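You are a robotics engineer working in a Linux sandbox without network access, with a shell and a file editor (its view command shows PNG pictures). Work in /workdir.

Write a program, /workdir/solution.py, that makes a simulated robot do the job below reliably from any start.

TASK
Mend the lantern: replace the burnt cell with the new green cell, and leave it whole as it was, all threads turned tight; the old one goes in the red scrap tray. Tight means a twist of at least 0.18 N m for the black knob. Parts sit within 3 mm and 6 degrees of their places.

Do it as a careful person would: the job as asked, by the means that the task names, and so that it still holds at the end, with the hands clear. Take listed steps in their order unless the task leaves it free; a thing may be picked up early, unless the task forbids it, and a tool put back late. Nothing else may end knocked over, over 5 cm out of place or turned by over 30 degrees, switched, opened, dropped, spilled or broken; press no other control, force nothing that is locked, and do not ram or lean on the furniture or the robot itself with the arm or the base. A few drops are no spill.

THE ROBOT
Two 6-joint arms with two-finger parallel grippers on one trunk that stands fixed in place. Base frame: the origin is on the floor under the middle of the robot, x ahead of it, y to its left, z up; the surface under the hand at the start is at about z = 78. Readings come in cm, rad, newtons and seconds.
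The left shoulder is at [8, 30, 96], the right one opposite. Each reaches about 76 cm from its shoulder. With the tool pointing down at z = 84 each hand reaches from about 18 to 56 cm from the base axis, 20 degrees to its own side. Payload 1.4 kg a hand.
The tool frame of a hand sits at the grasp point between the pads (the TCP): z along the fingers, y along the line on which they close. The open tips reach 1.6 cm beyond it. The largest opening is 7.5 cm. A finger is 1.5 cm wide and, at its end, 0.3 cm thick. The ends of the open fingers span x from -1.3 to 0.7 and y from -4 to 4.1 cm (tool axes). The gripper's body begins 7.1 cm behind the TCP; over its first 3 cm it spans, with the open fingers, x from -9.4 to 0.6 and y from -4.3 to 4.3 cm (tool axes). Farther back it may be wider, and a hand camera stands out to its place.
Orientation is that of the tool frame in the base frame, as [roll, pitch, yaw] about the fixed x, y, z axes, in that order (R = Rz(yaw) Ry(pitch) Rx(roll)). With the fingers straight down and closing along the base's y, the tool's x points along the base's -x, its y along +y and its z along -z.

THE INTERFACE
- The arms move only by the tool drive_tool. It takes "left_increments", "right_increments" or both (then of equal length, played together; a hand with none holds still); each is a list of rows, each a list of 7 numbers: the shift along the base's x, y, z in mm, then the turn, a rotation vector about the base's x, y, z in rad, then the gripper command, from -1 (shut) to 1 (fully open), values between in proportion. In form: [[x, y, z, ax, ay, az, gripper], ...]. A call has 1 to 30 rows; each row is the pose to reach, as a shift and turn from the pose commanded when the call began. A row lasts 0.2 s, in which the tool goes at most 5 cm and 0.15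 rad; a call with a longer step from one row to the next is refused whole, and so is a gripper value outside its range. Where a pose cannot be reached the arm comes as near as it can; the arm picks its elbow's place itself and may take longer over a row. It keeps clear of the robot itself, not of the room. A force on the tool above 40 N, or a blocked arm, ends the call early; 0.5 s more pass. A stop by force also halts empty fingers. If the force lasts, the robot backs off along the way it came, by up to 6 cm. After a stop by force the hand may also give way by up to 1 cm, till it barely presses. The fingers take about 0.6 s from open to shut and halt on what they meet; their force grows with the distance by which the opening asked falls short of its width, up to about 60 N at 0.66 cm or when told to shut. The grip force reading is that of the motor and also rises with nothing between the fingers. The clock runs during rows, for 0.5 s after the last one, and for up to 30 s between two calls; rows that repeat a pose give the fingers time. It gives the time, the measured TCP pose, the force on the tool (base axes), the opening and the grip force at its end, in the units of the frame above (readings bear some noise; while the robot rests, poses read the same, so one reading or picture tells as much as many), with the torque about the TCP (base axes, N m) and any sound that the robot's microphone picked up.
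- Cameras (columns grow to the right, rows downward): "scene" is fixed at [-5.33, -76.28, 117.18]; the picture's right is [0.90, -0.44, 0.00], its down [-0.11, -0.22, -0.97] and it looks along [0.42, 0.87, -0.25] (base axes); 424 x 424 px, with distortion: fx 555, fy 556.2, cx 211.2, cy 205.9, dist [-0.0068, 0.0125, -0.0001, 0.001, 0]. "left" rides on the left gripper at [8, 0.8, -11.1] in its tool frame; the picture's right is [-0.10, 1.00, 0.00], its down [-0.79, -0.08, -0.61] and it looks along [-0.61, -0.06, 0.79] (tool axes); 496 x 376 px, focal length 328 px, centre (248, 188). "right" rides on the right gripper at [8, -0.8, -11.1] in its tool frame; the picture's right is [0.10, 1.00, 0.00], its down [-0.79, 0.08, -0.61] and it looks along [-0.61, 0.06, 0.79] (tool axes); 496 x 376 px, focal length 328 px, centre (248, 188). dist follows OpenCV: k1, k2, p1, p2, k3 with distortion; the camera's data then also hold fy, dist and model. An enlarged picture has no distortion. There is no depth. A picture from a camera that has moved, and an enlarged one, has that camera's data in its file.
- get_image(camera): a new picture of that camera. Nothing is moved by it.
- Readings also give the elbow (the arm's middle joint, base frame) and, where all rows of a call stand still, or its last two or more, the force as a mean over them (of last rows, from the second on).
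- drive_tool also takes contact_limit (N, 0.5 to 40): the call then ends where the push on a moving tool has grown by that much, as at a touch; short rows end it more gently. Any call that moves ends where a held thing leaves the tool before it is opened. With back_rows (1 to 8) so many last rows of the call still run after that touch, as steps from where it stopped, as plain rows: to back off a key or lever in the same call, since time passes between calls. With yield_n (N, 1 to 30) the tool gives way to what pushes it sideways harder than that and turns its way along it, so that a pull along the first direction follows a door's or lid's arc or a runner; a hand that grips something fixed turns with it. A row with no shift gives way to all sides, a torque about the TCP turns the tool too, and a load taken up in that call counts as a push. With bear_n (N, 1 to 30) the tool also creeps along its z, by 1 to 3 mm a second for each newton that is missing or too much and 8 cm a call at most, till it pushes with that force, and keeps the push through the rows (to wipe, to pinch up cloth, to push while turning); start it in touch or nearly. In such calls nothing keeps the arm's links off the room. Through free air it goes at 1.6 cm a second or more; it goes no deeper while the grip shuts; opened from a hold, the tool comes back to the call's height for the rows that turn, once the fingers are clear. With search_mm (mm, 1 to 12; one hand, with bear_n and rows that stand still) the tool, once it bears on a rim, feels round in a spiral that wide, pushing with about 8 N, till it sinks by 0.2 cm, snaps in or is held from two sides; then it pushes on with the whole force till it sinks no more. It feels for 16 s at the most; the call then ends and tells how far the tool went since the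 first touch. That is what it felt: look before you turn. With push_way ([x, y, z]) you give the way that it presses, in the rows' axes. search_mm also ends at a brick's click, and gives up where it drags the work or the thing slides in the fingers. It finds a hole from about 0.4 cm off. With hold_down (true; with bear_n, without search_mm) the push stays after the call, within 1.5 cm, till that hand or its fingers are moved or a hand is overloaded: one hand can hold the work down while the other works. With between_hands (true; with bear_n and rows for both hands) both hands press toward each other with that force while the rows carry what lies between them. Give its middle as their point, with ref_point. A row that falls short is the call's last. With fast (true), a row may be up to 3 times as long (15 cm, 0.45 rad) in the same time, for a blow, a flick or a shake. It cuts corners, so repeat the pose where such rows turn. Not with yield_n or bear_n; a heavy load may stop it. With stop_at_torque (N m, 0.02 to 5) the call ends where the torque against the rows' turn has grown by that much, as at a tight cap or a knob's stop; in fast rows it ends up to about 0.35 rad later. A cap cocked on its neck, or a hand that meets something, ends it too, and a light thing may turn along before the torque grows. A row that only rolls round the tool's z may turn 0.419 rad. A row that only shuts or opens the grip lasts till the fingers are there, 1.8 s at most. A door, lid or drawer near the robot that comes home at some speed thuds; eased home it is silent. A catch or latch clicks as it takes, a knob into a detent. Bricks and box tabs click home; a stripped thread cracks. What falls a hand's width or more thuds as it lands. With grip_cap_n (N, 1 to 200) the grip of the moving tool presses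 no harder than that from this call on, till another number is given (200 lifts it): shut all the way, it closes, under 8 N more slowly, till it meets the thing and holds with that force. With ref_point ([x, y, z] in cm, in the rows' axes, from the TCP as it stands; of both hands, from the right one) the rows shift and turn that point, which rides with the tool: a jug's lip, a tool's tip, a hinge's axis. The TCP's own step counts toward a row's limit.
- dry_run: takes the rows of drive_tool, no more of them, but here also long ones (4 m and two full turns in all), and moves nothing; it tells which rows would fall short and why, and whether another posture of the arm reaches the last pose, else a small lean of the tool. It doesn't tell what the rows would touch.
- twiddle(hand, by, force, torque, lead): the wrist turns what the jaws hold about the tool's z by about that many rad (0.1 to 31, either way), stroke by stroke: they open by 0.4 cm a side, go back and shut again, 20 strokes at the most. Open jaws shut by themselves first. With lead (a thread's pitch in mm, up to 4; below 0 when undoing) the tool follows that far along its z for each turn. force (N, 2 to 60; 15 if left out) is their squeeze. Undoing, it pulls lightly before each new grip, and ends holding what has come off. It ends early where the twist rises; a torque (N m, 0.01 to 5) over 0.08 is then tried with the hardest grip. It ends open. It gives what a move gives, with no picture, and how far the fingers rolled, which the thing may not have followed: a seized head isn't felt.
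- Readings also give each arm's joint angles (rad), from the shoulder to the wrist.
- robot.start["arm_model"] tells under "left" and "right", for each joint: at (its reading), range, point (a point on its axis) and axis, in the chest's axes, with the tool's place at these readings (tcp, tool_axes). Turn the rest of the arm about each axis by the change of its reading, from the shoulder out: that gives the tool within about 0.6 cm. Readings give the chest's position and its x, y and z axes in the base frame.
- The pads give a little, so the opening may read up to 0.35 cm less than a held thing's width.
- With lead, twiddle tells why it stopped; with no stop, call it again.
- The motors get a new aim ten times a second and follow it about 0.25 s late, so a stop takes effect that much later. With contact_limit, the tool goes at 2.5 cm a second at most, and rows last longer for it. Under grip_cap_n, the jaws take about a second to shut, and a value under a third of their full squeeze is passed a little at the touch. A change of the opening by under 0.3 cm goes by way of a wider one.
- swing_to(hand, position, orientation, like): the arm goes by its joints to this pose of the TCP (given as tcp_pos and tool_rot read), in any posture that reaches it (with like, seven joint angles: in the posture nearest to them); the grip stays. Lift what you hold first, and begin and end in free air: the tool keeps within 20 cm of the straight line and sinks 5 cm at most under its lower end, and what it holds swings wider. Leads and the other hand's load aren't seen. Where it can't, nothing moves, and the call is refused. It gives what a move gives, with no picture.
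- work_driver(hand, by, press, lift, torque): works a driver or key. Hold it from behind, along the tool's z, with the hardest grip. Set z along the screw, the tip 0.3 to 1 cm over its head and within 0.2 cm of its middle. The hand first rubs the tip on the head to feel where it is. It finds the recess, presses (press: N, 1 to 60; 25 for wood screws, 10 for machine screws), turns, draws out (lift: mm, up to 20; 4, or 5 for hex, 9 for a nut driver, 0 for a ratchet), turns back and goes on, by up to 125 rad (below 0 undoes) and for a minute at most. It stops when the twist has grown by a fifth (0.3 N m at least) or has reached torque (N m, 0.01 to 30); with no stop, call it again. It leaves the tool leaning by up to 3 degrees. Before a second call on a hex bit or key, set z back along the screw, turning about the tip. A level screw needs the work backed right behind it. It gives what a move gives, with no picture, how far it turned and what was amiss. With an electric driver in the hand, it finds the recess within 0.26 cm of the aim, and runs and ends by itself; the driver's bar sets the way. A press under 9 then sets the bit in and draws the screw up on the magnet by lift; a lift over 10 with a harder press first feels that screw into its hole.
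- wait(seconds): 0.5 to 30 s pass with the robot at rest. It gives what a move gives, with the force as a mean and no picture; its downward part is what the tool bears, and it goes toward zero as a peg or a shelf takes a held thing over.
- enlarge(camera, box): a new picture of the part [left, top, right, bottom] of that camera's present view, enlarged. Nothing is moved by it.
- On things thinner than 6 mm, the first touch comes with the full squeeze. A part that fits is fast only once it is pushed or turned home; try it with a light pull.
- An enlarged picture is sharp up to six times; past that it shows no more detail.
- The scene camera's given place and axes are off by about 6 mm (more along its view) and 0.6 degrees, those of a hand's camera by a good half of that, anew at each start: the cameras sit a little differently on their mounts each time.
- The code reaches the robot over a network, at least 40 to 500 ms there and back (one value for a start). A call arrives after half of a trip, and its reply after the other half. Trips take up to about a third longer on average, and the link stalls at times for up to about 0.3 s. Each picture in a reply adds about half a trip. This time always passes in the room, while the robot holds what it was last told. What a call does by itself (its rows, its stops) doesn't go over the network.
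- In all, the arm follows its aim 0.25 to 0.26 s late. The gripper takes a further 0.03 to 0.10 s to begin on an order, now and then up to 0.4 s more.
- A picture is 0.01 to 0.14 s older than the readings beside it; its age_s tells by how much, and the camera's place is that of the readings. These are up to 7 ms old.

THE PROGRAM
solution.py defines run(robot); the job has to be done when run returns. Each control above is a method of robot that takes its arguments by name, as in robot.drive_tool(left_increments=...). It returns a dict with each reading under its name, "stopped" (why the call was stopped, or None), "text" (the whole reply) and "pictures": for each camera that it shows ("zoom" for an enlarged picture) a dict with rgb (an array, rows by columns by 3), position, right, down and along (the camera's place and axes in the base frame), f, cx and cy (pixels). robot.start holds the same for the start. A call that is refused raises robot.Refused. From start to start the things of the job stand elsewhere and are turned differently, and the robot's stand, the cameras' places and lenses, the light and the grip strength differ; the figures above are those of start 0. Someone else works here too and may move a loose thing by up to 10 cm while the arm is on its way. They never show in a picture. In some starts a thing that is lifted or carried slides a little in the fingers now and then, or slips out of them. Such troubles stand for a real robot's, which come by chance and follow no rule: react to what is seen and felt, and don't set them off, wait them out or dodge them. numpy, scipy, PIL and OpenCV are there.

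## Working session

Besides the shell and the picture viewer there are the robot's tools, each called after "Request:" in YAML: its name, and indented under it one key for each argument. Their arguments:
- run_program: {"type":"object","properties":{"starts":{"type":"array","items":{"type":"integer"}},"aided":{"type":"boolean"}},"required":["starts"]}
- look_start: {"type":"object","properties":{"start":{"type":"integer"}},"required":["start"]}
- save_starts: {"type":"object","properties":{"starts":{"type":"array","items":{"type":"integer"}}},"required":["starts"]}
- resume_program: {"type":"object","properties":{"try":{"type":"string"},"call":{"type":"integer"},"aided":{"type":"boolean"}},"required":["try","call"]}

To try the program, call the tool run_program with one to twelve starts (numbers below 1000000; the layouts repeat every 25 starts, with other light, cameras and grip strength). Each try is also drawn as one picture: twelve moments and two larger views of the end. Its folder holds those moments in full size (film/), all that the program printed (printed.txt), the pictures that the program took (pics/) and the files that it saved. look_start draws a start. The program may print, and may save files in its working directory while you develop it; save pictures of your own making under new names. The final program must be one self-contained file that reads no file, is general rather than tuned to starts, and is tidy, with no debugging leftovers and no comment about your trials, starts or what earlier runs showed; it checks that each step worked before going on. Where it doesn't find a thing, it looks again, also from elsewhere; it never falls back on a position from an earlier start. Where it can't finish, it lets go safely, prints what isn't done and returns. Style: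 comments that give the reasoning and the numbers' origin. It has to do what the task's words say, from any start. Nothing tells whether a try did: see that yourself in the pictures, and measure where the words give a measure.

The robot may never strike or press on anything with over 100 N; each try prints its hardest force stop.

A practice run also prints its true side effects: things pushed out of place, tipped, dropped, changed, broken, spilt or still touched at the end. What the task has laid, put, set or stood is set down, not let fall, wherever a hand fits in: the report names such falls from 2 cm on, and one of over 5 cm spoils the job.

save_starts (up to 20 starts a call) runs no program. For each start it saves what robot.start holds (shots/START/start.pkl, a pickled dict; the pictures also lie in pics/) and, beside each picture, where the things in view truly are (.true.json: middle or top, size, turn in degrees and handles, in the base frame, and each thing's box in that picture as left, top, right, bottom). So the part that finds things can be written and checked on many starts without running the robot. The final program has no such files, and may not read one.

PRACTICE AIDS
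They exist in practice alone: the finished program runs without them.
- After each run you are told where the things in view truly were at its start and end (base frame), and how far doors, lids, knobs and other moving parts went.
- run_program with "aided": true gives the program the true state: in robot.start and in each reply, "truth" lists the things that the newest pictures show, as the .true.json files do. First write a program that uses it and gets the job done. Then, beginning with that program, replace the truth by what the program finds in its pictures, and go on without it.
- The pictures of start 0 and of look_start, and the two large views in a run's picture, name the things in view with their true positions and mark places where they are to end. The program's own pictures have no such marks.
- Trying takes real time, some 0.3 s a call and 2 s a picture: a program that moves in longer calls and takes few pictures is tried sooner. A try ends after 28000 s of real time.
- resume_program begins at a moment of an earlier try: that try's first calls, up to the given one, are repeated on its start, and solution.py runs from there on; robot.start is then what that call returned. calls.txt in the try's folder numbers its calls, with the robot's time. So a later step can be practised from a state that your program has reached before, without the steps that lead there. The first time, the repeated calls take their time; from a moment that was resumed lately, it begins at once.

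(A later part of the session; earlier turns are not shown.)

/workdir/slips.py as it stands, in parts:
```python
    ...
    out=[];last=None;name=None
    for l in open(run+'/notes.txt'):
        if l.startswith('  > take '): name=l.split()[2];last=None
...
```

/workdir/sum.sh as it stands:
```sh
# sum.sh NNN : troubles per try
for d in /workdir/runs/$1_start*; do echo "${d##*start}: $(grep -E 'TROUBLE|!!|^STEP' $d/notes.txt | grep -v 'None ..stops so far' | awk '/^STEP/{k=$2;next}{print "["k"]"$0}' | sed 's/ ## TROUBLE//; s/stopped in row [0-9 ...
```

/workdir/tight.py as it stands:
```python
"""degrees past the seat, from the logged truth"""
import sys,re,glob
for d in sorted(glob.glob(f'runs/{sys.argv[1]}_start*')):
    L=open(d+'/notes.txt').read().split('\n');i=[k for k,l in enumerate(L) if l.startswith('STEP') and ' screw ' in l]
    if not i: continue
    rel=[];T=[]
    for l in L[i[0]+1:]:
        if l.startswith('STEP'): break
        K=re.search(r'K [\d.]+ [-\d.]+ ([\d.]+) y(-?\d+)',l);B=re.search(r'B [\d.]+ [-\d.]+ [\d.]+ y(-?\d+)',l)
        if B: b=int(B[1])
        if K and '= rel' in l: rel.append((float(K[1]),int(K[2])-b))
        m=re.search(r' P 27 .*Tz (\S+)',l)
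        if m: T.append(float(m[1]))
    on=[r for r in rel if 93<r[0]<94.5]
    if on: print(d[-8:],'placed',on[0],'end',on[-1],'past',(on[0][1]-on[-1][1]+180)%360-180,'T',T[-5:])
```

Request:
run_program:
  starts: [176,178,181,182,183,185,187,188,191,192,196,197]
  aided: true

```text
start 176: the program ran to its end; ended at 1031 s after 528 calls; force stops 0; side effects: none; picture: runs/025_start176/film.png
truly, at the start (base frame, cm): green cell middle [36.0, 28.6, 82.0], turned 102.0 degrees; light tower middle [43.5, 25.0, 86.9], turned -90.0 degrees; lantern globe middle [43.5, 25.0, 88.5], turned -90.0 degrees; lantern hat middle [43.5, 25.0, 91.4], turned -90.0 degrees; black knob middle [43.5, 25.0, 93.4], turned -90.0 degrees; red scrap tray top [42.5, -3.5, 79.2], turned -90.0 degrees; battery lead middle [42.5, -35.6, 79.0], turned to -0.0 degrees (shut 0.0, open 110.0); battery lead middle [41.9, -36.1, 78.9], turned to 0.0 degrees (shut 0.0, open 110.0); battery lead middle [43.4, -35.8, 79.1], turned to 0.0 degrees (shut 0.0, open 110.0); driver board middle [41.2, -38.2, 78.6], turned to -0.0 degrees (shut 0.0, open 170.0); battery middle [33.8, -38.0, 79.3], turned -4.0 degrees; battery middle [43.7, -40.4, 79.3], turned 174.0 degrees; driver board middle [35.9, -40.0, 78.6], turned to -0.0 degrees (shut 0.0, open 170.0); lantern body middle [43.5, 25.0, 86.2], turned -90.0 degrees; battery lead middle [35.6, -42.1, 78.9], turned to 0.0 degrees (shut 0.0, open 110.0); battery middle [50.1, -38.0, 79.3], turned 3.0 degrees
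truly, at the end (base frame, cm): light tower middle [43.1, 26.0, 86.9], turned -102.0 degrees; lantern globe middle [43.1, 26.0, 88.5], turned -103.0 degrees; lantern hat middle [43.1, 26.0, 91.4], turned -103.0 degrees; black knob middle [43.1, 26.0, 93.4], turned -106.0 degrees; burnt cell middle [44.4, -4.6, 82.4], turned 134.0 degrees; battery middle [33.8, -38.0, 79.3], turned -4.0 degrees; driver board middle [35.9, -40.0, 78.6], turned to -0.0 degrees (shut 0.0, open 170.0); lantern body middle [43.1, 26.0, 86.2], turned -100.0 degrees; driver board middle [33.2, -49.8, 78.6], turned to -0.0 degrees (shut 0.0, open 170.0); driver board middle [41.2, -38.2, 78.6], turned to -0.0 degrees (shut 0.0, open 170.0); grey rework board middle [42.5, 25.0, 79.5], turned -90.0 degrees; battery middle [35.9, -51.6, 79.3], turned -173.0 degrees; battery middle [43.7, -40.4, 79.3], turned 174.0 degrees; battery middle [41.3, -49.2, 79.3], turned 9.0 degrees; driver board middle [47.7, -40.2, 78.6], turned to 0.0 degrees (shut 0.0, open 170.0); battery tray middle [46.5, -45.0, 79.1], turned -90.0 degrees
truly, parts that move: battery lead turns from 0 (shut) to 110 (open) degrees: -0 at the start, -0 to -0 on the way, -0 at the end; battery lead turns from 0 (shut) to 110 (open) degrees: 0 at the start, 0 to 0 on the way, 0 at the end; battery lead turns from 0 (shut) to 110 (open) degrees: 0 at the start, 0 to 0 on the way, 0 at the end; driver board turns from 0 (shut) to 170 (open) degrees: -0 at the start, -0 to -0 on the way, -0 at the end; driver board turns from 0 (shut) to 170 (open) degrees: -0 at the start, -0 to -0 on the way, -0 at the end; battery lead turns from 0 (shut) to 110 (open) degrees: 0 at the start, 0 to 0 on the way, 0 at the end; battery lead turns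 from 0 (shut) to 110 (open) degrees: 0 at the start, 0 to 0 on the way, 0 at the end; battery lead turns from 0 (shut) to 110 (open) degrees: -0 at the start, -0 to -0 on the way, -0 at the end
The lantern is mended.

start 178: the program ran to its end; ended at 978 s after 498 calls; force stops 0; side effects: none; picture: runs/025_start178/film.png
truly, at the start (base frame, cm): green cell middle [41.2, 13.2, 82.0], turned -117.0 degrees; light tower middle [38.5, 20.0, 86.9], turned -90.0 degrees; lantern globe middle [38.5, 20.0, 88.5], turned -90.0 degrees; lantern hat middle [38.5, 20.0, 91.4], turned -90.0 degrees; black knob middle [38.5, 20.0, 93.4], turned -90.0 degrees; red scrap tray top [36.6, -4.4, 79.2], turned 15.0 degrees; lantern body middle [38.5, 20.0, 86.2], turned -90.0 degrees; grey rework board middle [37.5, 20.0, 79.5], turned -90.0 degrees; battery lead middle [38.4, -40.8, 79.1], turned to 0.0 degrees (shut 0.0, open 110.0); battery lead middle [37.5, -40.6, 79.0], turned to -0.0 degrees (shut 0.0, open 110.0); battery lead middle [38.8, -41.6, 79.3], turned to 0.0 degrees (shut 0.0, open 110.0); battery middle [45.1, -43.0, 79.3], turned 3.0 degrees; driver board middle [36.2, -43.2, 78.6], turned to -0.0 degrees (shut 0.0, open 170.0); battery middle [38.7, -45.4, 79.3], turned 174.0 degrees; driver board middle [42.7, -45.2, 78.6], turned to 0.0 degrees (shut 0.0, open 170.0); battery middle [49.7, -43.0, 79.3], turned 6.0 degrees
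truly, at the end (base frame, cm): light tower middle [38.3, 20.6, 86.9], turned -96.0 degrees; lantern globe middle [38.2, 20.7, 88.5], turned -97.0 degrees; lantern hat middle [38.3, 20.7, 91.4], turned -96.0 degrees; black knob middle [38.3, 20.6, 93.4], turned -109.0 degrees; burnt cell middle [37.3, -5.6, 82.4], turned 134.0 degrees; red scrap tray top [36.6, -4.4, 79.2], turned 15.0 degrees; battery middle [28.8, -43.0, 79.3], turned -4.0 degrees; driver board middle [30.9, -45.0, 78.6], turned to -0.0 degrees (shut 0.0, open 170.0); lantern body middle [38.3, 20.6, 86.2], turned -94.0 degrees; driver board middle [36.2, -43.2, 78.6], turned to -0.0 degrees (shut 0.0, open 170.0); battery lead middle [28.7, -52.0, 79.0], turned to -0.0 degrees (shut 0.0, open 110.0); grey rework board middle [37.5, 20.0, 79.5], turned -90.0 degrees; battery middle [38.7, -45.4, 79.3], turned 174.0 degrees; driver board middle [28.2, -54.8, 78.6], turned to -0.0 degrees (shut 0.0, open 170.0); battery middle [30.9, -56.6, 79.3], turned -173.0 degrees; driver board middle [42.7, -45.2, 78.6], turned to 0.0 degrees (shut 0.0, open 170.0)
truly, parts that move: battery lead turns from 0 (shut) to 110 (open) degrees: 0 at the start, 0 to 0 on the way, 0 at the end; battery lead turns from 0 (shut) to 110 (open) degrees: -0 at the start, -0 to -0 on the way, -0 at the end; battery lead turns from 0 (shut) to 110 (open) degrees: 0 at the start, 0 to 0 on the way, 0 at the end; driver board turns from 0 (shut) to 170 (open) degrees: -0 at the start, -0 to -0 on the way, -0 at the end; driver board turns from 0 (shut) to 170 (open) degrees: 0 at the start, 0 to 0 on the way, 0 at the end; driver board turns from 0 (shut) to 170 (open) degrees: -0 at the start, -0 to -0 on the way, -0 at the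 end; battery lead turns from 0 (shut) to 110 (open) degrees: -0 at the start, -0 to -0 on the way, -0 at the end; driver board turns from 0 (shut) to 170 (open) degrees: -0 at the start, -0 to -0 on the way, -0 at the end
The lantern is mended.

start 181: the program ran to its end; ended at 961 s after 508 calls; force stops 0; side effects: none; picture: runs/025_start181/film.png
truly, at the start (base frame, cm): green cell middle [51.7, 16.2, 82.0], turned -13.0 degrees; light tower middle [43.5, 25.0, 86.9], turned -90.0 degrees; lantern globe middle [43.5, 25.0, 88.5], turned -90.0 degrees; lantern hat middle [43.5, 25.0, 91.4], turned -90.0 degrees; black knob middle [43.5, 25.0, 93.4], turned -90.0 degrees; red scrap tray top [42.5, -3.5, 79.2], turned -90.0 degrees; battery lead middle [42.5, -35.6, 79.0], turned to -0.0 degrees (shut 0.0, open 110.0); battery lead middle [41.9, -36.1, 78.9], turned to 0.0 degrees (shut 0.0, open 110.0); battery lead middle [43.4, -35.8, 79.1], turned to 0.0 degrees (shut 0.0, open 110.0); battery lead middle [43.8, -36.6, 79.3], turned to 0.0 degrees (shut 0.0, open 110.0); driver board middle [41.2, -38.2, 78.6], turned to -0.0 degrees (shut 0.0, open 170.0); battery middle [33.8, -38.0, 79.3], turned -4.0 degrees; battery middle [43.7, -40.4, 79.3], turned 174.0 degrees; driver board middle [35.9, -40.0, 78.6], turned to -0.0 degrees (shut 0.0, open 170.0); lantern body middle [43.5, 25.0, 86.2], turned -90.0 degrees; battery middle [50.1, -38.0, 79.3], turned 3.0 degrees
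truly, at the end (base frame, cm): light tower middle [43.5, 24.9, 86.9], turned -89.0 degrees; lantern globe middle [43.6, 24.9, 88.5], turned -90.0 degrees; lantern hat middle [43.6, 24.9, 91.4], turned -91.0 degrees; black knob middle [43.5, 24.9, 93.4], turned -107.0 degrees; burnt cell middle [43.6, -4.9, 82.4], turned 135.0 degrees; battery middle [33.8, -38.0, 79.3], turned -4.0 degrees; driver board middle [35.9, -40.0, 78.6], turned to -0.0 degrees (shut 0.0, open 170.0); lantern body middle [43.5, 24.9, 86.2], turned -90.0 degrees; driver board middle [33.2, -49.8, 78.6], turned to -0.0 degrees (shut 0.0, open 170.0); grey rework board middle [42.5, 25.0, 79.5], turned -90.0 degrees; driver board middle [41.2, -38.2, 78.6], turned to -0.0 degrees (shut 0.0, open 170.0); battery middle [35.9, -51.6, 79.3], turned -173.0 degrees; battery middle [43.7, -40.4, 79.3], turned 174.0 degrees; battery middle [41.3, -49.2, 79.3], turned 9.0 degrees; driver board middle [47.7, -40.2, 78.6], turned to 0.0 degrees (shut 0.0, open 170.0); battery tray middle [46.5, -45.0, 79.1], turned -90.0 degrees
truly, parts that move: battery lead turns from 0 (shut) to 110 (open) degrees: -0 at the start, -0 to -0 on the way, -0 at the end; battery lead turns from 0 (shut) to 110 (open) degrees: 0 at the start, 0 to 0 on the way, 0 at the end; battery lead turns from 0 (shut) to 110 (open) degrees: 0 at the start, 0 to 0 on the way, 0 at the end; battery lead turns from 0 (shut) to 110 (open) degrees: 0 at the start, 0 to 0 on the way, 0 at the end; driver board turns from 0 (shut) to 170 (open) degrees: -0 at the start, -0 to -0 on the way, -0 at the end; driver board turns from 0 (shut) to 170 (open) degrees: -0 at the start, -0 to -0 on the way, -0 at the end; driver board turns from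 0 (shut) to 170 (open) degrees: 0 at the start, 0 to 0 on the way, 0 at the end; driver board turns from 0 (shut) to 170 (open) degrees: -0 at the start, -0 to -0 on the way, -0 at the end
The lantern is mended.

start 182: the program ran to its end; ended at 964 s after 493 calls; force stops 0; side effects: none; picture: runs/025_start182/film.png
truly, at the start (base frame, cm): green cell middle [40.6, 35.3, 82.0], turned -167.0 degrees; light tower middle [43.5, 25.0, 86.9], turned -90.0 degrees; lantern globe middle [43.5, 25.0, 88.5], turned -90.0 degrees; lantern hat middle [43.5, 25.0, 91.4], turned -90.0 degrees; black knob middle [43.5, 25.0, 93.4], turned -90.0 degrees; red scrap tray top [46.3, 1.6, 79.2], turned 127.0 degrees; battery lead middle [42.5, -35.6, 79.0], turned to -0.0 degrees (shut 0.0, open 110.0); battery lead middle [41.9, -36.1, 78.9], turned to 0.0 degrees (shut 0.0, open 110.0); battery lead middle [43.4, -35.8, 79.1], turned to 0.0 degrees (shut 0.0, open 110.0); battery lead middle [43.8, -36.6, 79.3], turned to 0.0 degrees (shut 0.0, open 110.0); driver board middle [41.2, -38.2, 78.6], turned to -0.0 degrees (shut 0.0, open 170.0); battery middle [33.8, -38.0, 79.3], turned -4.0 degrees; battery middle [43.7, -40.4, 79.3], turned 174.0 degrees; driver board middle [35.9, -40.0, 78.6], turned to -0.0 degrees (shut 0.0, open 170.0); lantern body middle [43.5, 25.0, 86.2], turned -90.0 degrees; battery middle [50.1, -38.0, 79.3], turned 3.0 degrees
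truly, at the end (base frame, cm): light tower middle [43.5, 25.3, 86.9], turned -100.0 degrees; lantern globe middle [43.5, 25.4, 88.5], turned -101.0 degrees; lantern hat middle [43.6, 25.3, 91.4], turned -100.0 degrees; black knob middle [43.5, 25.3, 93.4], turned -111.0 degrees; burnt cell middle [46.8, 1.7, 82.4], turned 141.0 degrees; red scrap tray top [46.3, 1.6, 79.2], turned 127.0 degrees; battery middle [33.8, -38.0, 79.3], turned -4.0 degrees; driver board middle [35.9, -40.0, 78.6], turned to -0.0 degrees (shut 0.0, open 170.0); lantern body middle [43.5, 25.3, 86.2], turned -99.0 degrees; driver board middle [33.2, -49.8, 78.6], turned to -0.0 degrees (shut 0.0, open 170.0); driver board middle [41.2, -38.2, 78.6], turned to -0.0 degrees (shut 0.0, open 170.0); grey rework board middle [42.5, 25.0, 79.5], turned -90.0 degrees; battery middle [35.9, -51.6, 79.3], turned -173.0 degrees; battery middle [43.7, -40.4, 79.3], turned 174.0 degrees; battery middle [41.3, -49.2, 79.3], turned 9.0 degrees; driver board middle [47.7, -40.2, 78.6], turned to 0.0 degrees (shut 0.0, open 170.0)
truly, parts that move: battery lead turns from 0 (shut) to 110 (open) degrees: -0 at the start, -0 to -0 on the way, -0 at the end; battery lead turns from 0 (shut) to 110 (open) degrees: 0 at the start, 0 to 0 on the way, 0 at the end; battery lead turns from 0 (shut) to 110 (open) degrees: 0 at the start, 0 to 0 on the way, 0 at the end; battery lead turns from 0 (shut) to 110 (open) degrees: 0 at the start, 0 to 0 on the way, 0 at the end; driver board turns from 0 (shut) to 170 (open) degrees: -0 at the start, -0 to -0 on the way, -0 at the end; driver board turns from 0 (shut) to 170 (open) degrees: -0 at the start, -0 to -0 on the way, -0 at the end; driver board turns from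 0 (shut) to 170 (open) degrees: -0 at the start, -0 to -0 on the way, -0 at the end; battery lead turns from 0 (shut) to 110 (open) degrees: 0 at the start, 0 to 0 on the way, 0 at the end
The lantern is mended.

start 183: the program ran to its end; ended at 876 s after 480 calls; force stops 0; side effects: none; picture: runs/025_start183/film.png
truly, at the start (base frame, cm): green cell middle [38.1, 2.2, 82.0], turned 16.0 degrees; light tower middle [43.5, 20.0, 86.9], turned -90.0 degrees; lantern globe middle [43.5, 20.0, 88.5], turned -90.0 degrees; lantern hat middle [43.5, 20.0, 91.4], turned -90.0 degrees; black knob middle [43.5, 20.0, 93.4], turned -90.0 degrees; lantern body middle [43.5, 20.0, 86.2], turned -90.0 degrees; battery lead middle [42.5, -40.6, 79.0], turned to -0.0 degrees (shut 0.0, open 110.0); grey rework board middle [42.5, 20.0, 79.5], turned -90.0 degrees; battery lead middle [43.4, -40.8, 79.1], turned to 0.0 degrees (shut 0.0, open 110.0); battery lead middle [41.9, -41.1, 78.9], turned to 0.0 degrees (shut 0.0, open 110.0); battery lead middle [43.8, -41.6, 79.3], turned to 0.0 degrees (shut 0.0, open 110.0); driver board middle [41.2, -43.2, 78.6], turned to -0.0 degrees (shut 0.0, open 170.0); battery middle [33.8, -43.0, 79.3], turned -4.0 degrees; battery middle [43.7, -45.4, 79.3], turned 174.0 degrees; driver board middle [35.9, -45.0, 78.6], turned to -0.0 degrees (shut 0.0, open 170.0); battery middle [50.1, -43.0, 79.3], turned 3.0 degrees
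truly, at the end (base frame, cm): light tower middle [43.2, 20.2, 86.9], turned -90.0 degrees; lantern globe middle [43.2, 20.2, 88.5], turned -91.0 degrees; lantern hat middle [43.2, 20.2, 91.4], turned -91.0 degrees; black knob middle [43.2, 20.2, 93.4], turned -139.0 degrees; burnt cell middle [44.2, -10.0, 82.4], turned 130.0 degrees; red scrap tray top [42.5, -8.5, 79.2], turned -90.0 degrees; battery middle [33.8, -43.0, 79.3], turned -4.0 degrees; driver board middle [35.9, -45.0, 78.6], turned to -0.0 degrees (shut 0.0, open 170.0); lantern body middle [43.2, 20.2, 86.2], turned -89.0 degrees; driver board middle [41.2, -43.2, 78.6], turned to -0.0 degrees (shut 0.0, open 170.0); grey rework board middle [42.5, 20.0, 79.5], turned -90.0 degrees; driver board middle [33.2, -54.8, 78.6], turned to -0.0 degrees (shut 0.0, open 170.0); battery middle [43.7, -45.4, 79.3], turned 174.0 degrees; battery middle [35.9, -56.6, 79.3], turned -173.0 degrees; battery middle [41.3, -54.2, 79.3], turned 9.0 degrees; driver board middle [47.7, -45.2, 78.6], turned to 0.0 degrees (shut 0.0, open 170.0)
truly, parts that move: battery lead turns from 0 (shut) to 110 (open) degrees: -0 at the start, -0 to -0 on the way, -0 at the end; battery lead turns from 0 (shut) to 110 (open) degrees: 0 at the start, 0 to 0 on the way, 0 at the end; battery lead turns from 0 (shut) to 110 (open) degrees: 0 at the start, 0 to 0 on the way, 0 at the end; battery lead turns from 0 (shut) to 110 (open) degrees: 0 at the start, 0 to 0 on the way, 0 at the end; driver board turns from 0 (shut) to 170 (open) degrees: -0 at the start, -0 to -0 on the way, -0 at the end; driver board turns from 0 (shut) to 170 (open) degrees: -0 at the start, -0 to -0 on the way, -0 at the end; driver board turns from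 0 (shut) to 170 (open) degrees: 0 at the start, 0 to 0 on the way, 0 at the end; green press button slides from 0 (shut) to 5 (open) mm: -0 at the start, -0 to -0 on the way, -0 at the end
The lantern is mended.

start 185: the program ran to its end; ended at 955 s after 520 calls; force stops 0; side effects: none; picture: runs/025_start185/film.png
truly, at the start (base frame, cm): green cell middle [51.5, 23.1, 82.0], turned 165.0 degrees; light tower middle [43.5, 25.0, 86.9], turned -90.0 degrees; lantern globe middle [43.5, 25.0, 88.5], turned -90.0 degrees; lantern hat middle [43.5, 25.0, 91.4], turned -90.0 degrees; black knob middle [43.5, 25.0, 93.4], turned -90.0 degrees; red scrap tray top [42.5, -3.5, 79.2], turned -90.0 degrees; battery lead middle [42.5, -35.6, 79.0], turned to -0.0 degrees (shut 0.0, open 110.0); battery lead middle [41.9, -36.1, 78.9], turned to 0.0 degrees (shut 0.0, open 110.0); battery lead middle [43.4, -35.8, 79.1], turned to 0.0 degrees (shut 0.0, open 110.0); driver board middle [41.2, -38.2, 78.6], turned to -0.0 degrees (shut 0.0, open 170.0); battery middle [33.8, -38.0, 79.3], turned -4.0 degrees; battery middle [43.7, -40.4, 79.3], turned 174.0 degrees; driver board middle [35.9, -40.0, 78.6], turned to -0.0 degrees (shut 0.0, open 170.0); battery lead middle [35.6, -42.1, 78.9], turned to 0.0 degrees (shut 0.0, open 110.0); lantern body middle [43.5, 25.0, 86.2], turned -90.0 degrees; battery middle [50.1, -38.0, 79.3], turned 3.0 degrees
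truly, at the end (base frame, cm): light tower middle [43.3, 25.2, 86.9], turned -92.0 degrees; lantern globe middle [43.3, 25.2, 88.5], turned -92.0 degrees; lantern hat middle [43.3, 25.2, 91.4], turned -92.0 degrees; black knob middle [43.3, 25.1, 93.4], turned -123.0 degrees; burnt cell middle [44.0, -4.2, 82.4], turned 135.0 degrees; red scrap tray top [42.5, -3.5, 79.2], turned -90.0 degrees; battery middle [33.8, -38.0, 79.3], turned -4.0 degrees; driver board middle [35.9, -40.0, 78.6], turned to -0.0 degrees (shut 0.0, open 170.0); lantern body middle [43.3, 25.1, 86.2], turned -90.0 degrees; driver board middle [33.2, -49.8, 78.6], turned to -0.0 degrees (shut 0.0, open 170.0); driver board middle [41.2, -38.2, 78.6], turned to -0.0 degrees (shut 0.0, open 170.0); grey rework board middle [42.5, 25.0, 79.5], turned -90.0 degrees; battery middle [35.9, -51.6, 79.3], turned -173.0 degrees; battery middle [43.7, -40.4, 79.3], turned 174.0 degrees; battery middle [41.3, -49.2, 79.3], turned 9.0 degrees; driver board middle [47.7, -40.2, 78.6], turned to 0.0 degrees (shut 0.0, open 170.0)
truly, parts that move: battery lead turns from 0 (shut) to 110 (open) degrees: -0 at the start, -0 to -0 on the way, -0 at the end; battery lead turns from 0 (shut) to 110 (open) degrees: 0 at the start, 0 to 0 on the way, 0 at the end; battery lead turns from 0 (shut) to 110 (open) degrees: 0 at the start, 0 to 0 on the way, 0 at the end; driver board turns from 0 (shut) to 170 (open) degrees: -0 at the start, -0 to -0 on the way, -0 at the end; driver board turns from 0 (shut) to 170 (open) degrees: -0 at the start, -0 to -0 on the way, -0 at the end; battery lead turns from 0 (shut) to 110 (open) degrees: 0 at the start, 0 to 0 on the way, 0 at the end; battery lead turns from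 0 (shut) to 110 (open) degrees: -0 at the start, -0 to -0 on the way, -0 at the end; driver board turns from 0 (shut) to 170 (open) degrees: -0 at the start, -0 to -0 on the way, -0 at the end
The lantern is mended.

start 187: the program ran to its end; ended at 1160 s after 513 calls; force stops 0; side effects: none; picture: runs/025_start187/film.png
truly, at the start (base frame, cm): green cell middle [49.7, 12.6, 82.0], turned -73.0 degrees; light tower middle [43.5, 25.0, 86.9], turned -90.0 degrees; lantern globe middle [43.5, 25.0, 88.5], turned -90.0 degrees; lantern hat middle [43.5, 25.0, 91.4], turned -90.0 degrees; black knob middle [43.5, 25.0, 93.4], turned -90.0 degrees; red scrap tray top [42.5, -3.5, 79.2], turned -90.0 degrees; battery lead middle [42.5, -35.6, 79.0], turned to -0.0 degrees (shut 0.0, open 110.0); battery lead middle [41.9, -36.1, 78.9], turned to 0.0 degrees (shut 0.0, open 110.0); battery lead middle [43.4, -35.8, 79.1], turned to 0.0 degrees (shut 0.0, open 110.0); battery lead middle [43.8, -36.6, 79.3], turned to 0.0 degrees (shut 0.0, open 110.0); driver board middle [41.2, -38.2, 78.6], turned to -0.0 degrees (shut 0.0, open 170.0); battery middle [33.8, -38.0, 79.3], turned -4.0 degrees; battery middle [43.7, -40.4, 79.3], turned 174.0 degrees; driver board middle [35.9, -40.0, 78.6], turned to -0.0 degrees (shut 0.0, open 170.0); lantern body middle [43.5, 25.0, 86.2], turned -90.0 degrees; battery middle [50.1, -38.0, 79.3], turned 3.0 degrees
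truly, at the end (base frame, cm): light tower middle [43.4, 25.2, 86.9], turned -97.0 degrees; lantern globe middle [43.4, 25.2, 88.5], turned -97.0 degrees; lantern hat middle [43.4, 25.2, 91.4], turned -97.0 degrees; black knob middle [43.4, 25.1, 93.4], turned -116.0 degrees; burnt cell middle [44.5, -4.7, 82.4], turned 135.0 degrees; red scrap tray top [42.5, -3.5, 79.2], turned -90.0 degrees; battery middle [33.8, -38.0, 79.3], turned -4.0 degrees; driver board middle [35.9, -40.0, 78.6], turned to -0.0 degrees (shut 0.0, open 170.0); lantern body middle [43.4, 25.1, 86.2], turned -97.0 degrees; driver board middle [33.2, -49.8, 78.6], turned to -0.0 degrees (shut 0.0, open 170.0); driver board middle [41.2, -38.2, 78.6], turned to -0.0 degrees (shut 0.0, open 170.0); battery middle [35.9, -51.6, 79.3], turned -173.0 degrees; grey rework board middle [42.5, 25.0, 79.5], turned -90.0 degrees; battery middle [43.7, -40.4, 79.3], turned 174.0 degrees; battery middle [41.3, -49.2, 79.3], turned 9.0 degrees; driver board middle [47.7, -40.2, 78.6], turned to 0.0 degrees (shut 0.0, open 170.0)
truly, parts that move: battery lead turns from 0 (shut) to 110 (open) degrees: -0 at the start, -0 to -0 on the way, -0 at the end; battery lead turns from 0 (shut) to 110 (open) degrees: 0 at the start, 0 to 0 on the way, 0 at the end; battery lead turns from 0 (shut) to 110 (open) degrees: 0 at the start, 0 to 0 on the way, 0 at the end; battery lead turns from 0 (shut) to 110 (open) degrees: 0 at the start, 0 to 0 on the way, 0 at the end; driver board turns from 0 (shut) to 170 (open) degrees: -0 at the start, -0 to -0 on the way, -0 at the end; driver board turns from 0 (shut) to 170 (open) degrees: -0 at the start, -0 to -0 on the way, -0 at the end; driver board turns from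 0 (shut) to 170 (open) degrees: -0 at the start, -0 to -0 on the way, -0 at the end; battery lead turns from 0 (shut) to 110 (open) degrees: 0 at the start, 0 to 0 on the way, 0 at the end
The lantern is mended.

start 188: the program ran to its end; ended at 956 s after 497 calls; force stops 0; side effects: none; picture: runs/025_start188/film.png
truly, at the start (base frame, cm): green cell middle [27.0, 2.0, 82.0], turned -70.0 degrees; light tower middle [38.5, 10.0, 86.9], turned -90.0 degrees; lantern globe middle [38.5, 10.0, 88.5], turned -90.0 degrees; lantern hat middle [38.5, 10.0, 91.4], turned -90.0 degrees; black knob middle [38.5, 10.0, 93.4], turned -90.0 degrees; red scrap tray top [43.1, -9.3, 79.2], turned 154.0 degrees; lantern body middle [38.5, 10.0, 86.2], turned -90.0 degrees; red scrap tray middle [43.1, -9.3, 80.5], turned 154.0 degrees; grey rework board middle [37.5, 10.0, 79.5], turned -90.0 degrees; battery middle [45.1, -53.0, 79.3], turned 3.0 degrees; driver board middle [36.2, -53.2, 78.6], turned to -0.0 degrees (shut 0.0, open 170.0); green press button middle [64.6, -24.1, 85.7], slid to -0.0 (shut 0.0, open 0.5); thin nylon block middle [65.5, -32.8, 84.0], turned -78.0 degrees; battery middle [49.7, -53.0, 79.3], turned 6.0 degrees; battery middle [38.7, -55.4, 79.3], turned 174.0 degrees; battery middle [28.8, -53.0, 79.3], turned -4.0 degrees
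truly, at the end (base frame, cm): light tower middle [39.4, 10.2, 86.9], turned -96.0 degrees; lantern globe middle [39.4, 10.2, 88.5], turned -96.0 degrees; lantern hat middle [39.4, 10.2, 91.4], turned -96.0 degrees; black knob middle [39.4, 10.2, 93.4], turned -117.0 degrees; burnt cell middle [43.3, -10.5, 82.4], turned 133.0 degrees; red scrap tray top [43.1, -9.3, 79.2], turned 154.0 degrees; battery middle [28.8, -53.0, 79.3], turned -4.0 degrees; driver board middle [30.9, -55.0, 78.6], turned to -0.0 degrees (shut 0.0, open 170.0); driver board middle [36.2, -53.2, 78.6], turned to -0.0 degrees (shut 0.0, open 170.0); lantern body middle [39.4, 10.2, 86.2], turned -95.0 degrees; battery middle [38.7, -55.4, 79.3], turned 174.0 degrees; grey rework board middle [37.5, 10.0, 79.5], turned -90.0 degrees; battery lead middle [28.7, -62.0, 79.0], turned to -0.0 degrees (shut 0.0, open 110.0); battery middle [45.1, -53.0, 79.3], turned 3.0 degrees; driver board middle [42.7, -55.2, 78.6], turned to 0.0 degrees (shut 0.0, open 170.0); driver board middle [28.2, -64.8, 78.6], turned to -0.0 degrees (shut 0.0, open 170.0)
truly, parts that move: driver board turns from 0 (shut) to 170 (open) degrees: -0 at the start, -0 to -0 on the way, -0 at the end; green press button slides from 0 (shut) to 5 (open) mm: -0 at the start, -0 to -0 on the way, -0 at the end; driver board turns from 0 (shut) to 170 (open) degrees: -0 at the start, -0 to -0 on the way, -0 at the end; driver board turns from 0 (shut) to 170 (open) degrees: -0 at the start, -0 to -0 on the way, -0 at the end; driver board turns from 0 (shut) to 170 (open) degrees: 0 at the start, 0 to 0 on the way, 0 at the end; battery lead turns from 0 (shut) to 110 (open) degrees: -0 at the start, -0 to -0 on the way,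 -0 at the end; driver board turns from 0 (shut) to 170 (open) degrees: -0 at the start, -0 to -0 on the way, -0 at the end
The lantern is mended.

start 191: the program ran to its end; ended at 941 s after 538 calls; force stops 0; side effects: none; picture: runs/025_start191/film.png
truly, at the start (base frame, cm): green cell middle [35.5, -14.6, 82.0], turned -72.0 degrees; light tower middle [43.5, 5.0, 86.9], turned -90.0 degrees; lantern globe middle [43.5, 5.0, 88.5], turned -90.0 degrees; lantern hat middle [43.5, 5.0, 91.4], turned -90.0 degrees; black knob middle [43.5, 5.0, 93.4], turned -90.0 degrees; red scrap tray top [42.5, -23.5, 79.2], turned -90.0 degrees; red scrap tray middle [42.5, -23.5, 80.5], turned -90.0 degrees; lantern body middle [43.5, 5.0, 86.2], turned -90.0 degrees; grey rework board middle [42.5, 5.0, 79.5], turned -90.0 degrees; driver board middle [41.2, -58.2, 78.6], turned to -0.0 degrees (shut 0.0, open 170.0); battery middle [33.8, -58.0, 79.3], turned -4.0 degrees; battery middle [50.1, -58.0, 79.3], turned 3.0 degrees; battery middle [43.7, -60.4, 79.3], turned 174.0 degrees; thin nylon block middle [70.5, -37.8, 84.0], turned -78.0 degrees; driver board middle [47.7, -60.2, 78.6], turned to 0.0 degrees (shut 0.0, open 170.0); battery middle [54.7, -58.0, 79.3], turned 6.0 degrees
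truly, at the end (base frame, cm): light tower middle [43.6, 5.1, 86.9], turned -90.0 degrees; lantern globe middle [43.6, 5.1, 88.5], turned -90.0 degrees; lantern hat middle [43.6, 5.1, 91.4], turned -90.0 degrees; black knob middle [43.6, 5.0, 93.4], turned -83.0 degrees; burnt cell middle [43.2, -25.3, 82.4], turned 120.0 degrees; red scrap tray top [42.5, -23.5, 79.2], turned -90.0 degrees; red scrap tray middle [42.5, -23.5, 80.5], turned -90.0 degrees; battery middle [33.8, -58.0, 79.3], turned -4.0 degrees; driver board middle [35.9, -60.0, 78.6], turned to -0.0 degrees (shut 0.0, open 170.0); driver board middle [41.2, -58.2, 78.6], turned to -0.0 degrees (shut 0.0, open 170.0); lantern body middle [43.6, 5.0, 86.2], turned -89.0 degrees; battery middle [43.7, -60.4, 79.3], turned 174.0 degrees; grey rework board middle [42.5, 5.0, 79.5], turned -90.0 degrees; battery middle [50.1, -58.0, 79.3], turned 3.0 degrees; driver board middle [47.7, -60.2, 78.6], turned to 0.0 degrees (shut 0.0, open 170.0); driver board middle [33.2, -69.8, 78.6], turned to -0.0 degrees (shut 0.0, open 170.0)
truly, parts that move: driver board turns from 0 (shut) to 170 (open) degrees: -0 at the start, -0 to -0 on the way, -0 at the end; driver board turns from 0 (shut) to 170 (open) degrees: 0 at the start, 0 to 0 on the way, 0 at the end; driver board turns from 0 (shut) to 170 (open) degrees: -0 at the start, -0 to -0 on the way, -0 at the end; driver board turns from 0 (shut) to 170 (open) degrees: -0 at the start, -0 to -0 on the way, -0 at the end; driver board turns from 0 (shut) to 170 (open) degrees: -0 at the start, -0 to -0 on the way, -0 at the end; green press button slides from 0 (shut) to 5 (open) mm: -0 at the start, -0 to -0 on the way, -0 at the end
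The lantern is mended.

start 192: the program ran to its end; ended at 886 s after 511 calls; force stops 0; side effects: none; picture: runs/025_start192/film.png
truly, at the start (base frame, cm): green cell middle [48.2, 18.3, 82.0], turned -17.0 degrees; light tower middle [38.5, 20.0, 86.9], turned -90.0 degrees; lantern globe middle [38.5, 20.0, 88.5], turned -90.0 degrees; lantern hat middle [38.5, 20.0, 91.4], turned -90.0 degrees; black knob middle [38.5, 20.0, 93.4], turned -90.0 degrees; lantern body middle [38.5, 20.0, 86.2], turned -90.0 degrees; grey rework board middle [37.5, 20.0, 79.5], turned -90.0 degrees; battery lead middle [38.4, -40.8, 79.1], turned to 0.0 degrees (shut 0.0, open 110.0); battery lead middle [37.5, -40.6, 79.0], turned to -0.0 degrees (shut 0.0, open 110.0); battery lead middle [38.8, -41.6, 79.3], turned to 0.0 degrees (shut 0.0, open 110.0); battery lead middle [36.9, -41.1, 78.9], turned to 0.0 degrees (shut 0.0, open 110.0); battery middle [45.1, -43.0, 79.3], turned 3.0 degrees; driver board middle [36.2, -43.2, 78.6], turned to -0.0 degrees (shut 0.0, open 170.0); battery middle [38.7, -45.4, 79.3], turned 174.0 degrees; driver board middle [42.7, -45.2, 78.6], turned to 0.0 degrees (shut 0.0, open 170.0); battery middle [49.7, -43.0, 79.3], turned 6.0 degrees
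truly, at the end (base frame, cm): light tower middle [38.6, 20.9, 86.9], turned -96.0 degrees; lantern globe middle [38.7, 20.9, 88.5], turned -97.0 degrees; lantern hat middle [38.7, 20.9, 91.4], turned -97.0 degrees; black knob middle [38.6, 20.8, 93.4], turned -124.0 degrees; burnt cell middle [38.6, -9.0, 82.4], turned 133.0 degrees; red scrap tray top [37.5, -8.5, 79.2], turned -90.0 degrees; battery middle [28.8, -43.0, 79.3], turned -4.0 degrees; driver board middle [30.9, -45.0, 78.6], turned to -0.0 degrees (shut 0.0, open 170.0); lantern body middle [38.6, 20.8, 86.2], turned -96.0 degrees; driver board middle [36.2, -43.2, 78.6], turned to -0.0 degrees (shut 0.0, open 170.0); battery middle [38.7, -45.4, 79.3], turned 174.0 degrees; grey rework board middle [37.5, 20.0, 79.5], turned -90.0 degrees; driver board middle [28.2, -54.8, 78.6], turned to -0.0 degrees (shut 0.0, open 170.0); driver board middle [42.7, -45.2, 78.6], turned to 0.0 degrees (shut 0.0, open 170.0); battery middle [45.1, -43.0, 79.3], turned 3.0 degrees; battery middle [30.9, -56.6, 79.3], turned -173.0 degrees
truly, parts that move: battery lead turns from 0 (shut) to 110 (open) degrees: 0 at the start, 0 to 0 on the way, 0 at the end; battery lead turns from 0 (shut) to 110 (open) degrees: -0 at the start, -0 to -0 on the way, -0 at the end; battery lead turns from 0 (shut) to 110 (open) degrees: 0 at the start, 0 to 0 on the way, 0 at the end; battery lead turns from 0 (shut) to 110 (open) degrees: 0 at the start, 0 to 0 on the way, 0 at the end; driver board turns from 0 (shut) to 170 (open) degrees: -0 at the start, -0 to -0 on the way, -0 at the end; driver board turns from 0 (shut) to 170 (open) degrees: 0 at the start, 0 to 0 on the way, 0 at the end; driver board turns from 0 (shut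) to 170 (open) degrees: -0 at the start, -0 to -0 on the way, -0 at the end; driver board turns from 0 (shut) to 170 (open) degrees: -0 at the start, -0 to -0 on the way, -0 at the end
The lantern is mended.

start 196: the program ran to its end; ended at 1140 s after 579 calls; force stops 0; side effects: none; picture: runs/025_start196/film.png
truly, at the start (base frame, cm): green cell middle [38.7, -0.5, 82.0], turned -56.0 degrees; light tower middle [43.5, 10.0, 86.9], turned -90.0 degrees; lantern globe middle [43.5, 10.0, 88.5], turned -90.0 degrees; lantern hat middle [43.5, 10.0, 91.4], turned -90.0 degrees; black knob middle [43.5, 10.0, 93.4], turned -90.0 degrees; red scrap tray top [35.4, -12.5, 79.2], turned 80.0 degrees; red scrap tray middle [35.4, -12.5, 80.5], turned 80.0 degrees; lantern body middle [43.5, 10.0, 86.2], turned -90.0 degrees; grey rework board middle [42.5, 10.0, 79.5], turned -90.0 degrees; battery middle [50.1, -53.0, 79.3], turned 3.0 degrees; battery middle [54.7, -53.0, 79.3], turned 6.0 degrees; thin nylon block middle [70.5, -32.8, 84.0], turned -78.0 degrees; driver board middle [57.6, -54.8, 78.6], turned to -0.0 degrees (shut 0.0, open 170.0); battery tray middle [46.5, -60.0, 79.1], turned -90.0 degrees; lantern leaflet middle [67.5, 10.0, 91.3], turned -90.0 degrees; empty housing middle [74.0, -52.0, 81.6], turned -90.0 degrees
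truly, at the end (base frame, cm): light tower middle [42.6, 10.3, 86.9], turned -90.0 degrees; lantern globe middle [42.6, 10.2, 88.5], turned -90.0 degrees; lantern hat middle [42.6, 10.3, 91.4], turned -86.0 degrees; black knob middle [42.6, 10.3, 93.4], turned -94.0 degrees; burnt cell middle [36.6, -13.4, 82.4], turned 123.0 degrees; red scrap tray top [35.5, -12.5, 79.2], turned 80.0 degrees; battery middle [33.8, -53.0, 79.3], turned -4.0 degrees; driver board middle [35.9, -55.0, 78.6], turned to -0.0 degrees (shut 0.0, open 170.0); driver board middle [41.2, -53.2, 78.6], turned to -0.0 degrees (shut 0.0, open 170.0); lantern body middle [42.6, 10.3, 86.2], turned -89.0 degrees; red scrap tray middle [35.5, -12.5, 80.5], turned 80.0 degrees; battery middle [43.7, -55.4, 79.3], turned 174.0 degrees; grey rework board middle [42.6, 10.0, 79.5], turned -90.0 degrees; driver board middle [33.2, -64.8, 78.6], turned to -0.0 degrees (shut 0.0, open 170.0); battery middle [50.1, -53.0, 79.3], turned 3.0 degrees; battery middle [35.9, -66.6, 79.3], turned -173.0 degrees
truly, parts that move: driver board turns from 0 (shut) to 170 (open) degrees: -0 at the start, -0 to -0 on the way, -0 at the end; driver board turns from 0 (shut) to 170 (open) degrees: -0 at the start, -0 to -0 on the way, -0 at the end; driver board turns from 0 (shut) to 170 (open) degrees: -0 at the start, -0 to -0 on the way, -0 at the end; driver board turns from 0 (shut) to 170 (open) degrees: 0 at the start, 0 to 0 on the way, 0 at the end; driver board turns from 0 (shut) to 170 (open) degrees: -0 at the start, -0 to -0 on the way, -0 at the end; green press button slides from 0 (shut) to 5 (open) mm: -0 at the start, -0 to -0 on the way, -0 at the end
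The lantern is mended.

start 197: the program ran to its end; ended at 1144 s after 546 calls; force stops 0; side effects: none; picture: runs/025_start197/film.png
truly, at the start (base frame, cm): green cell middle [52.7, 6.6, 82.0], turned -70.0 degrees; light tower middle [48.5, 15.0, 86.9], turned -90.0 degrees; lantern globe middle [48.5, 15.0, 88.5], turned -90.0 degrees; lantern hat middle [48.5, 15.0, 91.4], turned -90.0 degrees; black knob middle [48.5, 15.0, 93.4], turned -90.0 degrees; red scrap tray top [47.5, -13.5, 79.2], turned -90.0 degrees; lantern body middle [48.5, 15.0, 86.2], turned -90.0 degrees; battery lead middle [47.5, -45.6, 79.0], turned to -0.0 degrees (shut 0.0, open 110.0); grey rework board middle [47.5, 15.0, 79.5], turned -90.0 degrees; battery lead middle [46.9, -46.1, 78.9], turned to 0.0 degrees (shut 0.0, open 110.0); battery middle [38.8, -48.0, 79.3], turned -4.0 degrees; battery lead middle [48.4, -45.8, 79.1], turned to 0.0 degrees (shut 0.0, open 110.0); red scrap tray middle [47.5, -13.5, 80.5], turned -90.0 degrees; battery lead middle [48.8, -46.6, 79.3], turned to 0.0 degrees (shut 0.0, open 110.0); driver board middle [46.2, -48.2, 78.6], turned to -0.0 degrees (shut 0.0, open 170.0); battery middle [48.7, -50.4, 79.3], turned 174.0 degrees
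truly, at the end (base frame, cm): light tower middle [48.4, 15.0, 86.9], turned -91.0 degrees; lantern globe middle [48.4, 15.0, 88.5], turned -91.0 degrees; lantern hat middle [48.4, 15.0, 91.4], turned -92.0 degrees; black knob middle [48.3, 15.0, 93.4], turned -19.0 degrees; burnt cell middle [47.3, -14.1, 82.4], turned 135.0 degrees; red scrap tray top [47.5, -13.5, 79.2], turned -90.0 degrees; battery middle [38.8, -48.0, 79.3], turned -4.0 degrees; driver board middle [40.9, -50.0, 78.6], turned to -0.0 degrees (shut 0.0, open 170.0); lantern body middle [48.3, 15.0, 86.2], turned -90.0 degrees; driver board middle [46.2, -48.2, 78.6], turned to -0.0 degrees (shut 0.0, open 170.0); grey rework board middle [47.5, 15.0, 79.5], turned -90.0 degrees; driver board middle [38.2, -59.8, 78.6], turned to -0.0 degrees (shut 0.0, open 170.0); battery middle [48.7, -50.4, 79.3], turned 174.0 degrees; battery middle [40.9, -61.6, 79.3], turned -173.0 degrees; battery middle [46.3, -59.2, 79.3], turned 9.0 degrees; driver board middle [52.7, -50.2, 78.6], turned to 0.0 degrees (shut 0.0, open 170.0)
truly, parts that move: battery lead turns from 0 (shut) to 110 (open) degrees: -0 at the start, -0 to -0 on the way, -0 at the end; battery lead turns from 0 (shut) to 110 (open) degrees: 0 at the start, 0 to 0 on the way, 0 at the end; battery lead turns from 0 (shut) to 110 (open) degrees: 0 at the start, 0 to 0 on the way, 0 at the end; battery lead turns from 0 (shut) to 110 (open) degrees: 0 at the start, 0 to 0 on the way, 0 at the end; driver board turns from 0 (shut) to 170 (open) degrees: -0 at the start, -0 to -0 on the way, -0 at the end; driver board turns from 0 (shut) to 170 (open) degrees: -0 at the start, -0 to -0 on the way, -0 at the end; driver board turns from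 0 (shut) to 170 (open) degrees: 0 at the start, 0 to 0 on the way, 0 at the end; driver board turns from 0 (shut) to 170 (open) degrees: -0 at the start, -0 to -0 on the way, -0 at the end
The lantern is mended.
```

```bash
cd /workdir && cp -r src src_025 && sh sum.sh 025 | cut -c1-260 | head -c 5000; python3 tight.py 025 | cut -c1-200 | head -c 3000; python3 slips.py 025 | cut -c1-200 | head -c 2500
```

```text
176:  L4 P2 S2
178:  L4 P2 S2
181:  L4 P2 S3
182: [11] the lantern isn't where it was; L4 P2 S2
183:  L4 P2 S3
185:  L4 P2 S3
187:  L4 P2 S2
188:  L4 P2 S2
191:  L5 P2 S4
192:  L4 P2 S2
196:  L4 P2 S4
197: [11] the lantern isn't where it was; L5 P2 S4
start176 placed (94.0, 19) end (93.4, -6) past 25 T [0.21, 0.02, 0.32, 0.37, 0.45]
start178 placed (94.0, 13) end (93.4, -15) past 28 T [0.29, 0.35, 0.03, 0.35, 0.48]
start181 placed (94.0, 8) end (93.4, -17) past 25 T [0.2, 0.24, 0.31, 0.37, 0.44]
start182 placed (94.0, 8) end (93.4, -12) past 20 T [0.14, 0.26, 0.25, 0.32, 0.43]
start183 placed (94.0, -22) end (93.4, -49) past 27 T [0.22, 0.27, 0.33, 0.42, 0.49]
start185 placed (94.0, -5) end (93.4, -32) past 27 T [0.22, 0.28, 0.37, 0.42, 0.48]
start187 placed (94.0, 2) end (93.4, -19) past 21 T [-0.08, 0.19, 0.27, 0.35, 0.44]
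start188 placed (94.0, 2) end (93.4, -22) past 24 T [0.18, 0.24, 0.28, 0.37, 0.52]
start191 placed (94.3, 32) end (93.4, 6) past 26 T [0.23, 0.26, 0.3, 0.39, 0.51]
start192 placed (94.0, -2) end (93.4, -28) past 26 T [0.2, 0.27, 0.32, 0.37, 0.48]
start196 placed (94.0, 22) end (93.4, -5) past 27 T [0.18, 0.24, 0.33, 0.41, 0.5]
start197 placed (94.0, 94) end (93.4, 71) past 23 T [0.21, 0.3, 0.32, 0.38, 0.49]
025_start176 
025_start178 
025_start181 hat d0.39 p1
025_start182 
025_start183 None d0.38 p2
025_start185 
025_start187 
025_start188 
025_start191 
025_start192 
025_start196 
025_start197 new d0.62 p5; new d0.28 p6
```

```bash
cd /workdir && cat slips.py | head -40; for n in 014 015 016 017 018 019 020 021 024 025; do for d in runs/${n}_start*; do [ -f $d/notes.txt ] && grep -H -iE "TROUBLE.*(left the|held|slip|stopped)" $d/notes.txt | sed 's#runs/##; s#/notes.txt##' | cut -c1-170 | head -3; done; done | head -50
```

```text
"""slides in the fingers (true part pose against the tool) and moves of things not held"""
from util import *
from vision import *
import re
for run in sorted(glob.glob('runs/'+sys.argv[1]+'_*')):
    out=[];last=None;name=None
    for l in open(run+'/notes.txt'):
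        if l.startswith('  > take '): name=l.split()[2];last=None
        if 'let_go' in l or 'release' in l: last=None
        m=re.match(r'\s+= held \[(.*?)\] pitch (\S+)',l)
        if m:
            p=np.array(m[1].split(),float);a=float(m[2])
            if (last is not None and np.linalg.norm(p-last[0])>.22) or abs(a)>2.5: out.append(f"{name} d{np.linalg.norm(p-last[0]) if last else 0:.2f} p{a:.0f}")
            last=(p,a)
        if 'left the tool' in l and 'TROUBLE' in l: out.append(f'{name} LEFT')
    pos={}
    for e in logs(run):
        if e['kind']!='look':continue
        for t in e['truth'] or []:
            if t['name'] in('red scrap tray','lantern leaflet','grey rework board') and 'centre' in t:
                c=np.array(t['centre'])
                if t['name'] in pos and np.linalg.norm(c-pos[t['name']])>.7: out.append(f"MOVED {t['name']} {c-pos[t['name']]} @{e['n']}")
                pos[t['name']]=c
    print(run[5:],'; '.join(out))
017_start30: ## TROUBLE the arm was stopped: stopped in row 5 (left hand): the arm was blocked; the commanded pose is now the measured one
017_start32: ## TROUBLE the arm was stopped: stopped in row 8 (left hand): the held thing left the tool; the commanded pose is now the measured one
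018_start57: ## TROUBLE the light tower has left the fingers
018_start69: ## TROUBLE the arm was stopped: stopped in row 12 (left hand): the held thing left the tool; the commanded pose is now the measured one
019_start81: ## TROUBLE the arm was stopped: stopped in row 11 (left hand): the held thing left the tool; the commanded pose is now the measured one
019_start81: ## TROUBLE the arm was stopped: stopped in row 1 (left hand): the held thing left the tool; the commanded pose is now the measured one
019_start89: ## TROUBLE the arm was stopped: stopped in row 10 (left hand): the held thing left the tool; the commanded pose is now the measured one
021_start125: ## TROUBLE the light tower has left the fingers
021_start130: ## TROUBLE the arm was stopped: out of reach
021_start130: ## TROUBLE the arm was stopped: out of reach
021_start130: ## TROUBLE the arm was stopped: out of reach
021_start134: ## TROUBLE the arm was stopped: out of reach
021_start134: ## TROUBLE the arm was stopped: out of reach
021_start134: ## TROUBLE the arm was stopped: out of reach
021_start142: ## TROUBLE the arm was stopped: stopped in row 9 (left hand): the held thing left the tool; the commanded pose is now the measured one
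```

```bash
cd /workdir && ls runs | sed 's/_start.*//' | uniq -c | tr '\n' ' '; grep -B3 -A3 "TROUBLE" runs/025_start182/notes.txt | cut -c1-200 | head -20; grep -B3 -A3 "TROUBLE" runs/025_start197/notes.txt | cut -c1-200 | head -20
```

```text
      1 002       1 004       1 005       1 006       1 007       1 008       1 009       4 010       4 012       4 013       2 014       3 015       6 016      12 017      12 018      12 019      12 020      12 021       1 022       1 023      12 024      12 025    = rel [-2.74  0.83 15.7 ] head -3 || T 43.6 24.8 86.9 y-94 | G 43.6 24.7 88.5 y-95 | H 40.8 25.7 95.6 y-94 t1 | K 37.2 43.1 79.6 y-55 | bc 46.8 1.6 82.4 y141 | B 43.6 24.8 86.2 y-94
      mv 334 t 637.4 tip [43.36 24.15 17.17] err [ 0.03  0.01 -0.08] [-0.1  0.  -0. ] P 0 F [-4.  1. -3.] Tz -0.04 gap 2.27
    fit 335 lantern sp 0.1 share 0.00 foot [43.07 24.26  0.  ] tilt [0. 0.] moved [0. 0. 0.]
 ## TROUBLE the lantern isn't where it was
      mv 336 t 639.0 tip [43.34 24.28 16.77] err [-0.03  0.12 -0.08] [0.3 0.  0.1] P 0 F [0. 0. 1.] Tz -0.01 gap 2.27
      mv 337 t 641.8 tip [43.3  24.15 14.99] err [-0.02 -0.01 -0.16] [-0.1  0.3 -0.1] P 0.5 F [0. 1. 3.] Tz 0.04 gap 2.27
    fit 338 lantern sp 0.3 share 0.91 foot [43.06 24.25  0.05] tilt [-0. -0.] moved [-0.01 -0.    0.05]
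   = rel [-2.87  0.55 15.9 ] head -1 || gc 43.2 24.9 82.5 y44 | T 43.3 26.4 86.9 y-92 | G 43.3 26.4 88.5 y-92 | H 40.3 27 95.9 y-91 | K 40.9 49.5 79.6 y40 | B 43.2 26.4 86.2 y-90
      mv 381 t 782.2 tip [41.92 26.73 17.04] err [-0.01 -0.   -0.03] [-0.1 -0.   0.2] P 0 F [-6.  1. -2.] Tz -0.05 gap 2.32
    fit 382 lantern sp 0.1 share 0.00 foot [41.97 26.71  0.  ] tilt [0. 0.] moved [0. 0. 0.]
 ## TROUBLE the lantern isn't where it was
      mv 383 t 784.2 tip [42.01 26.74 16.91] err [0.07 0.02 0.23] [-0.  -0.2  0.1] P 0 F [1. 0. 2.] Tz 0.05 gap 2.32
      mv 384 t 787.3 tip [41.93 26.78 14.76] err [-0.    0.04 -0.21] [ 0.1 -0.1 -0.2] P 0.5 F [0. 0. 3.] Tz -0.02 gap 2.32
    fit 385 lantern sp 0.3 share 0.91 foot [41.98 26.72  0.08] tilt [-0. -0.] moved [0.01 0.01 0.08]
```

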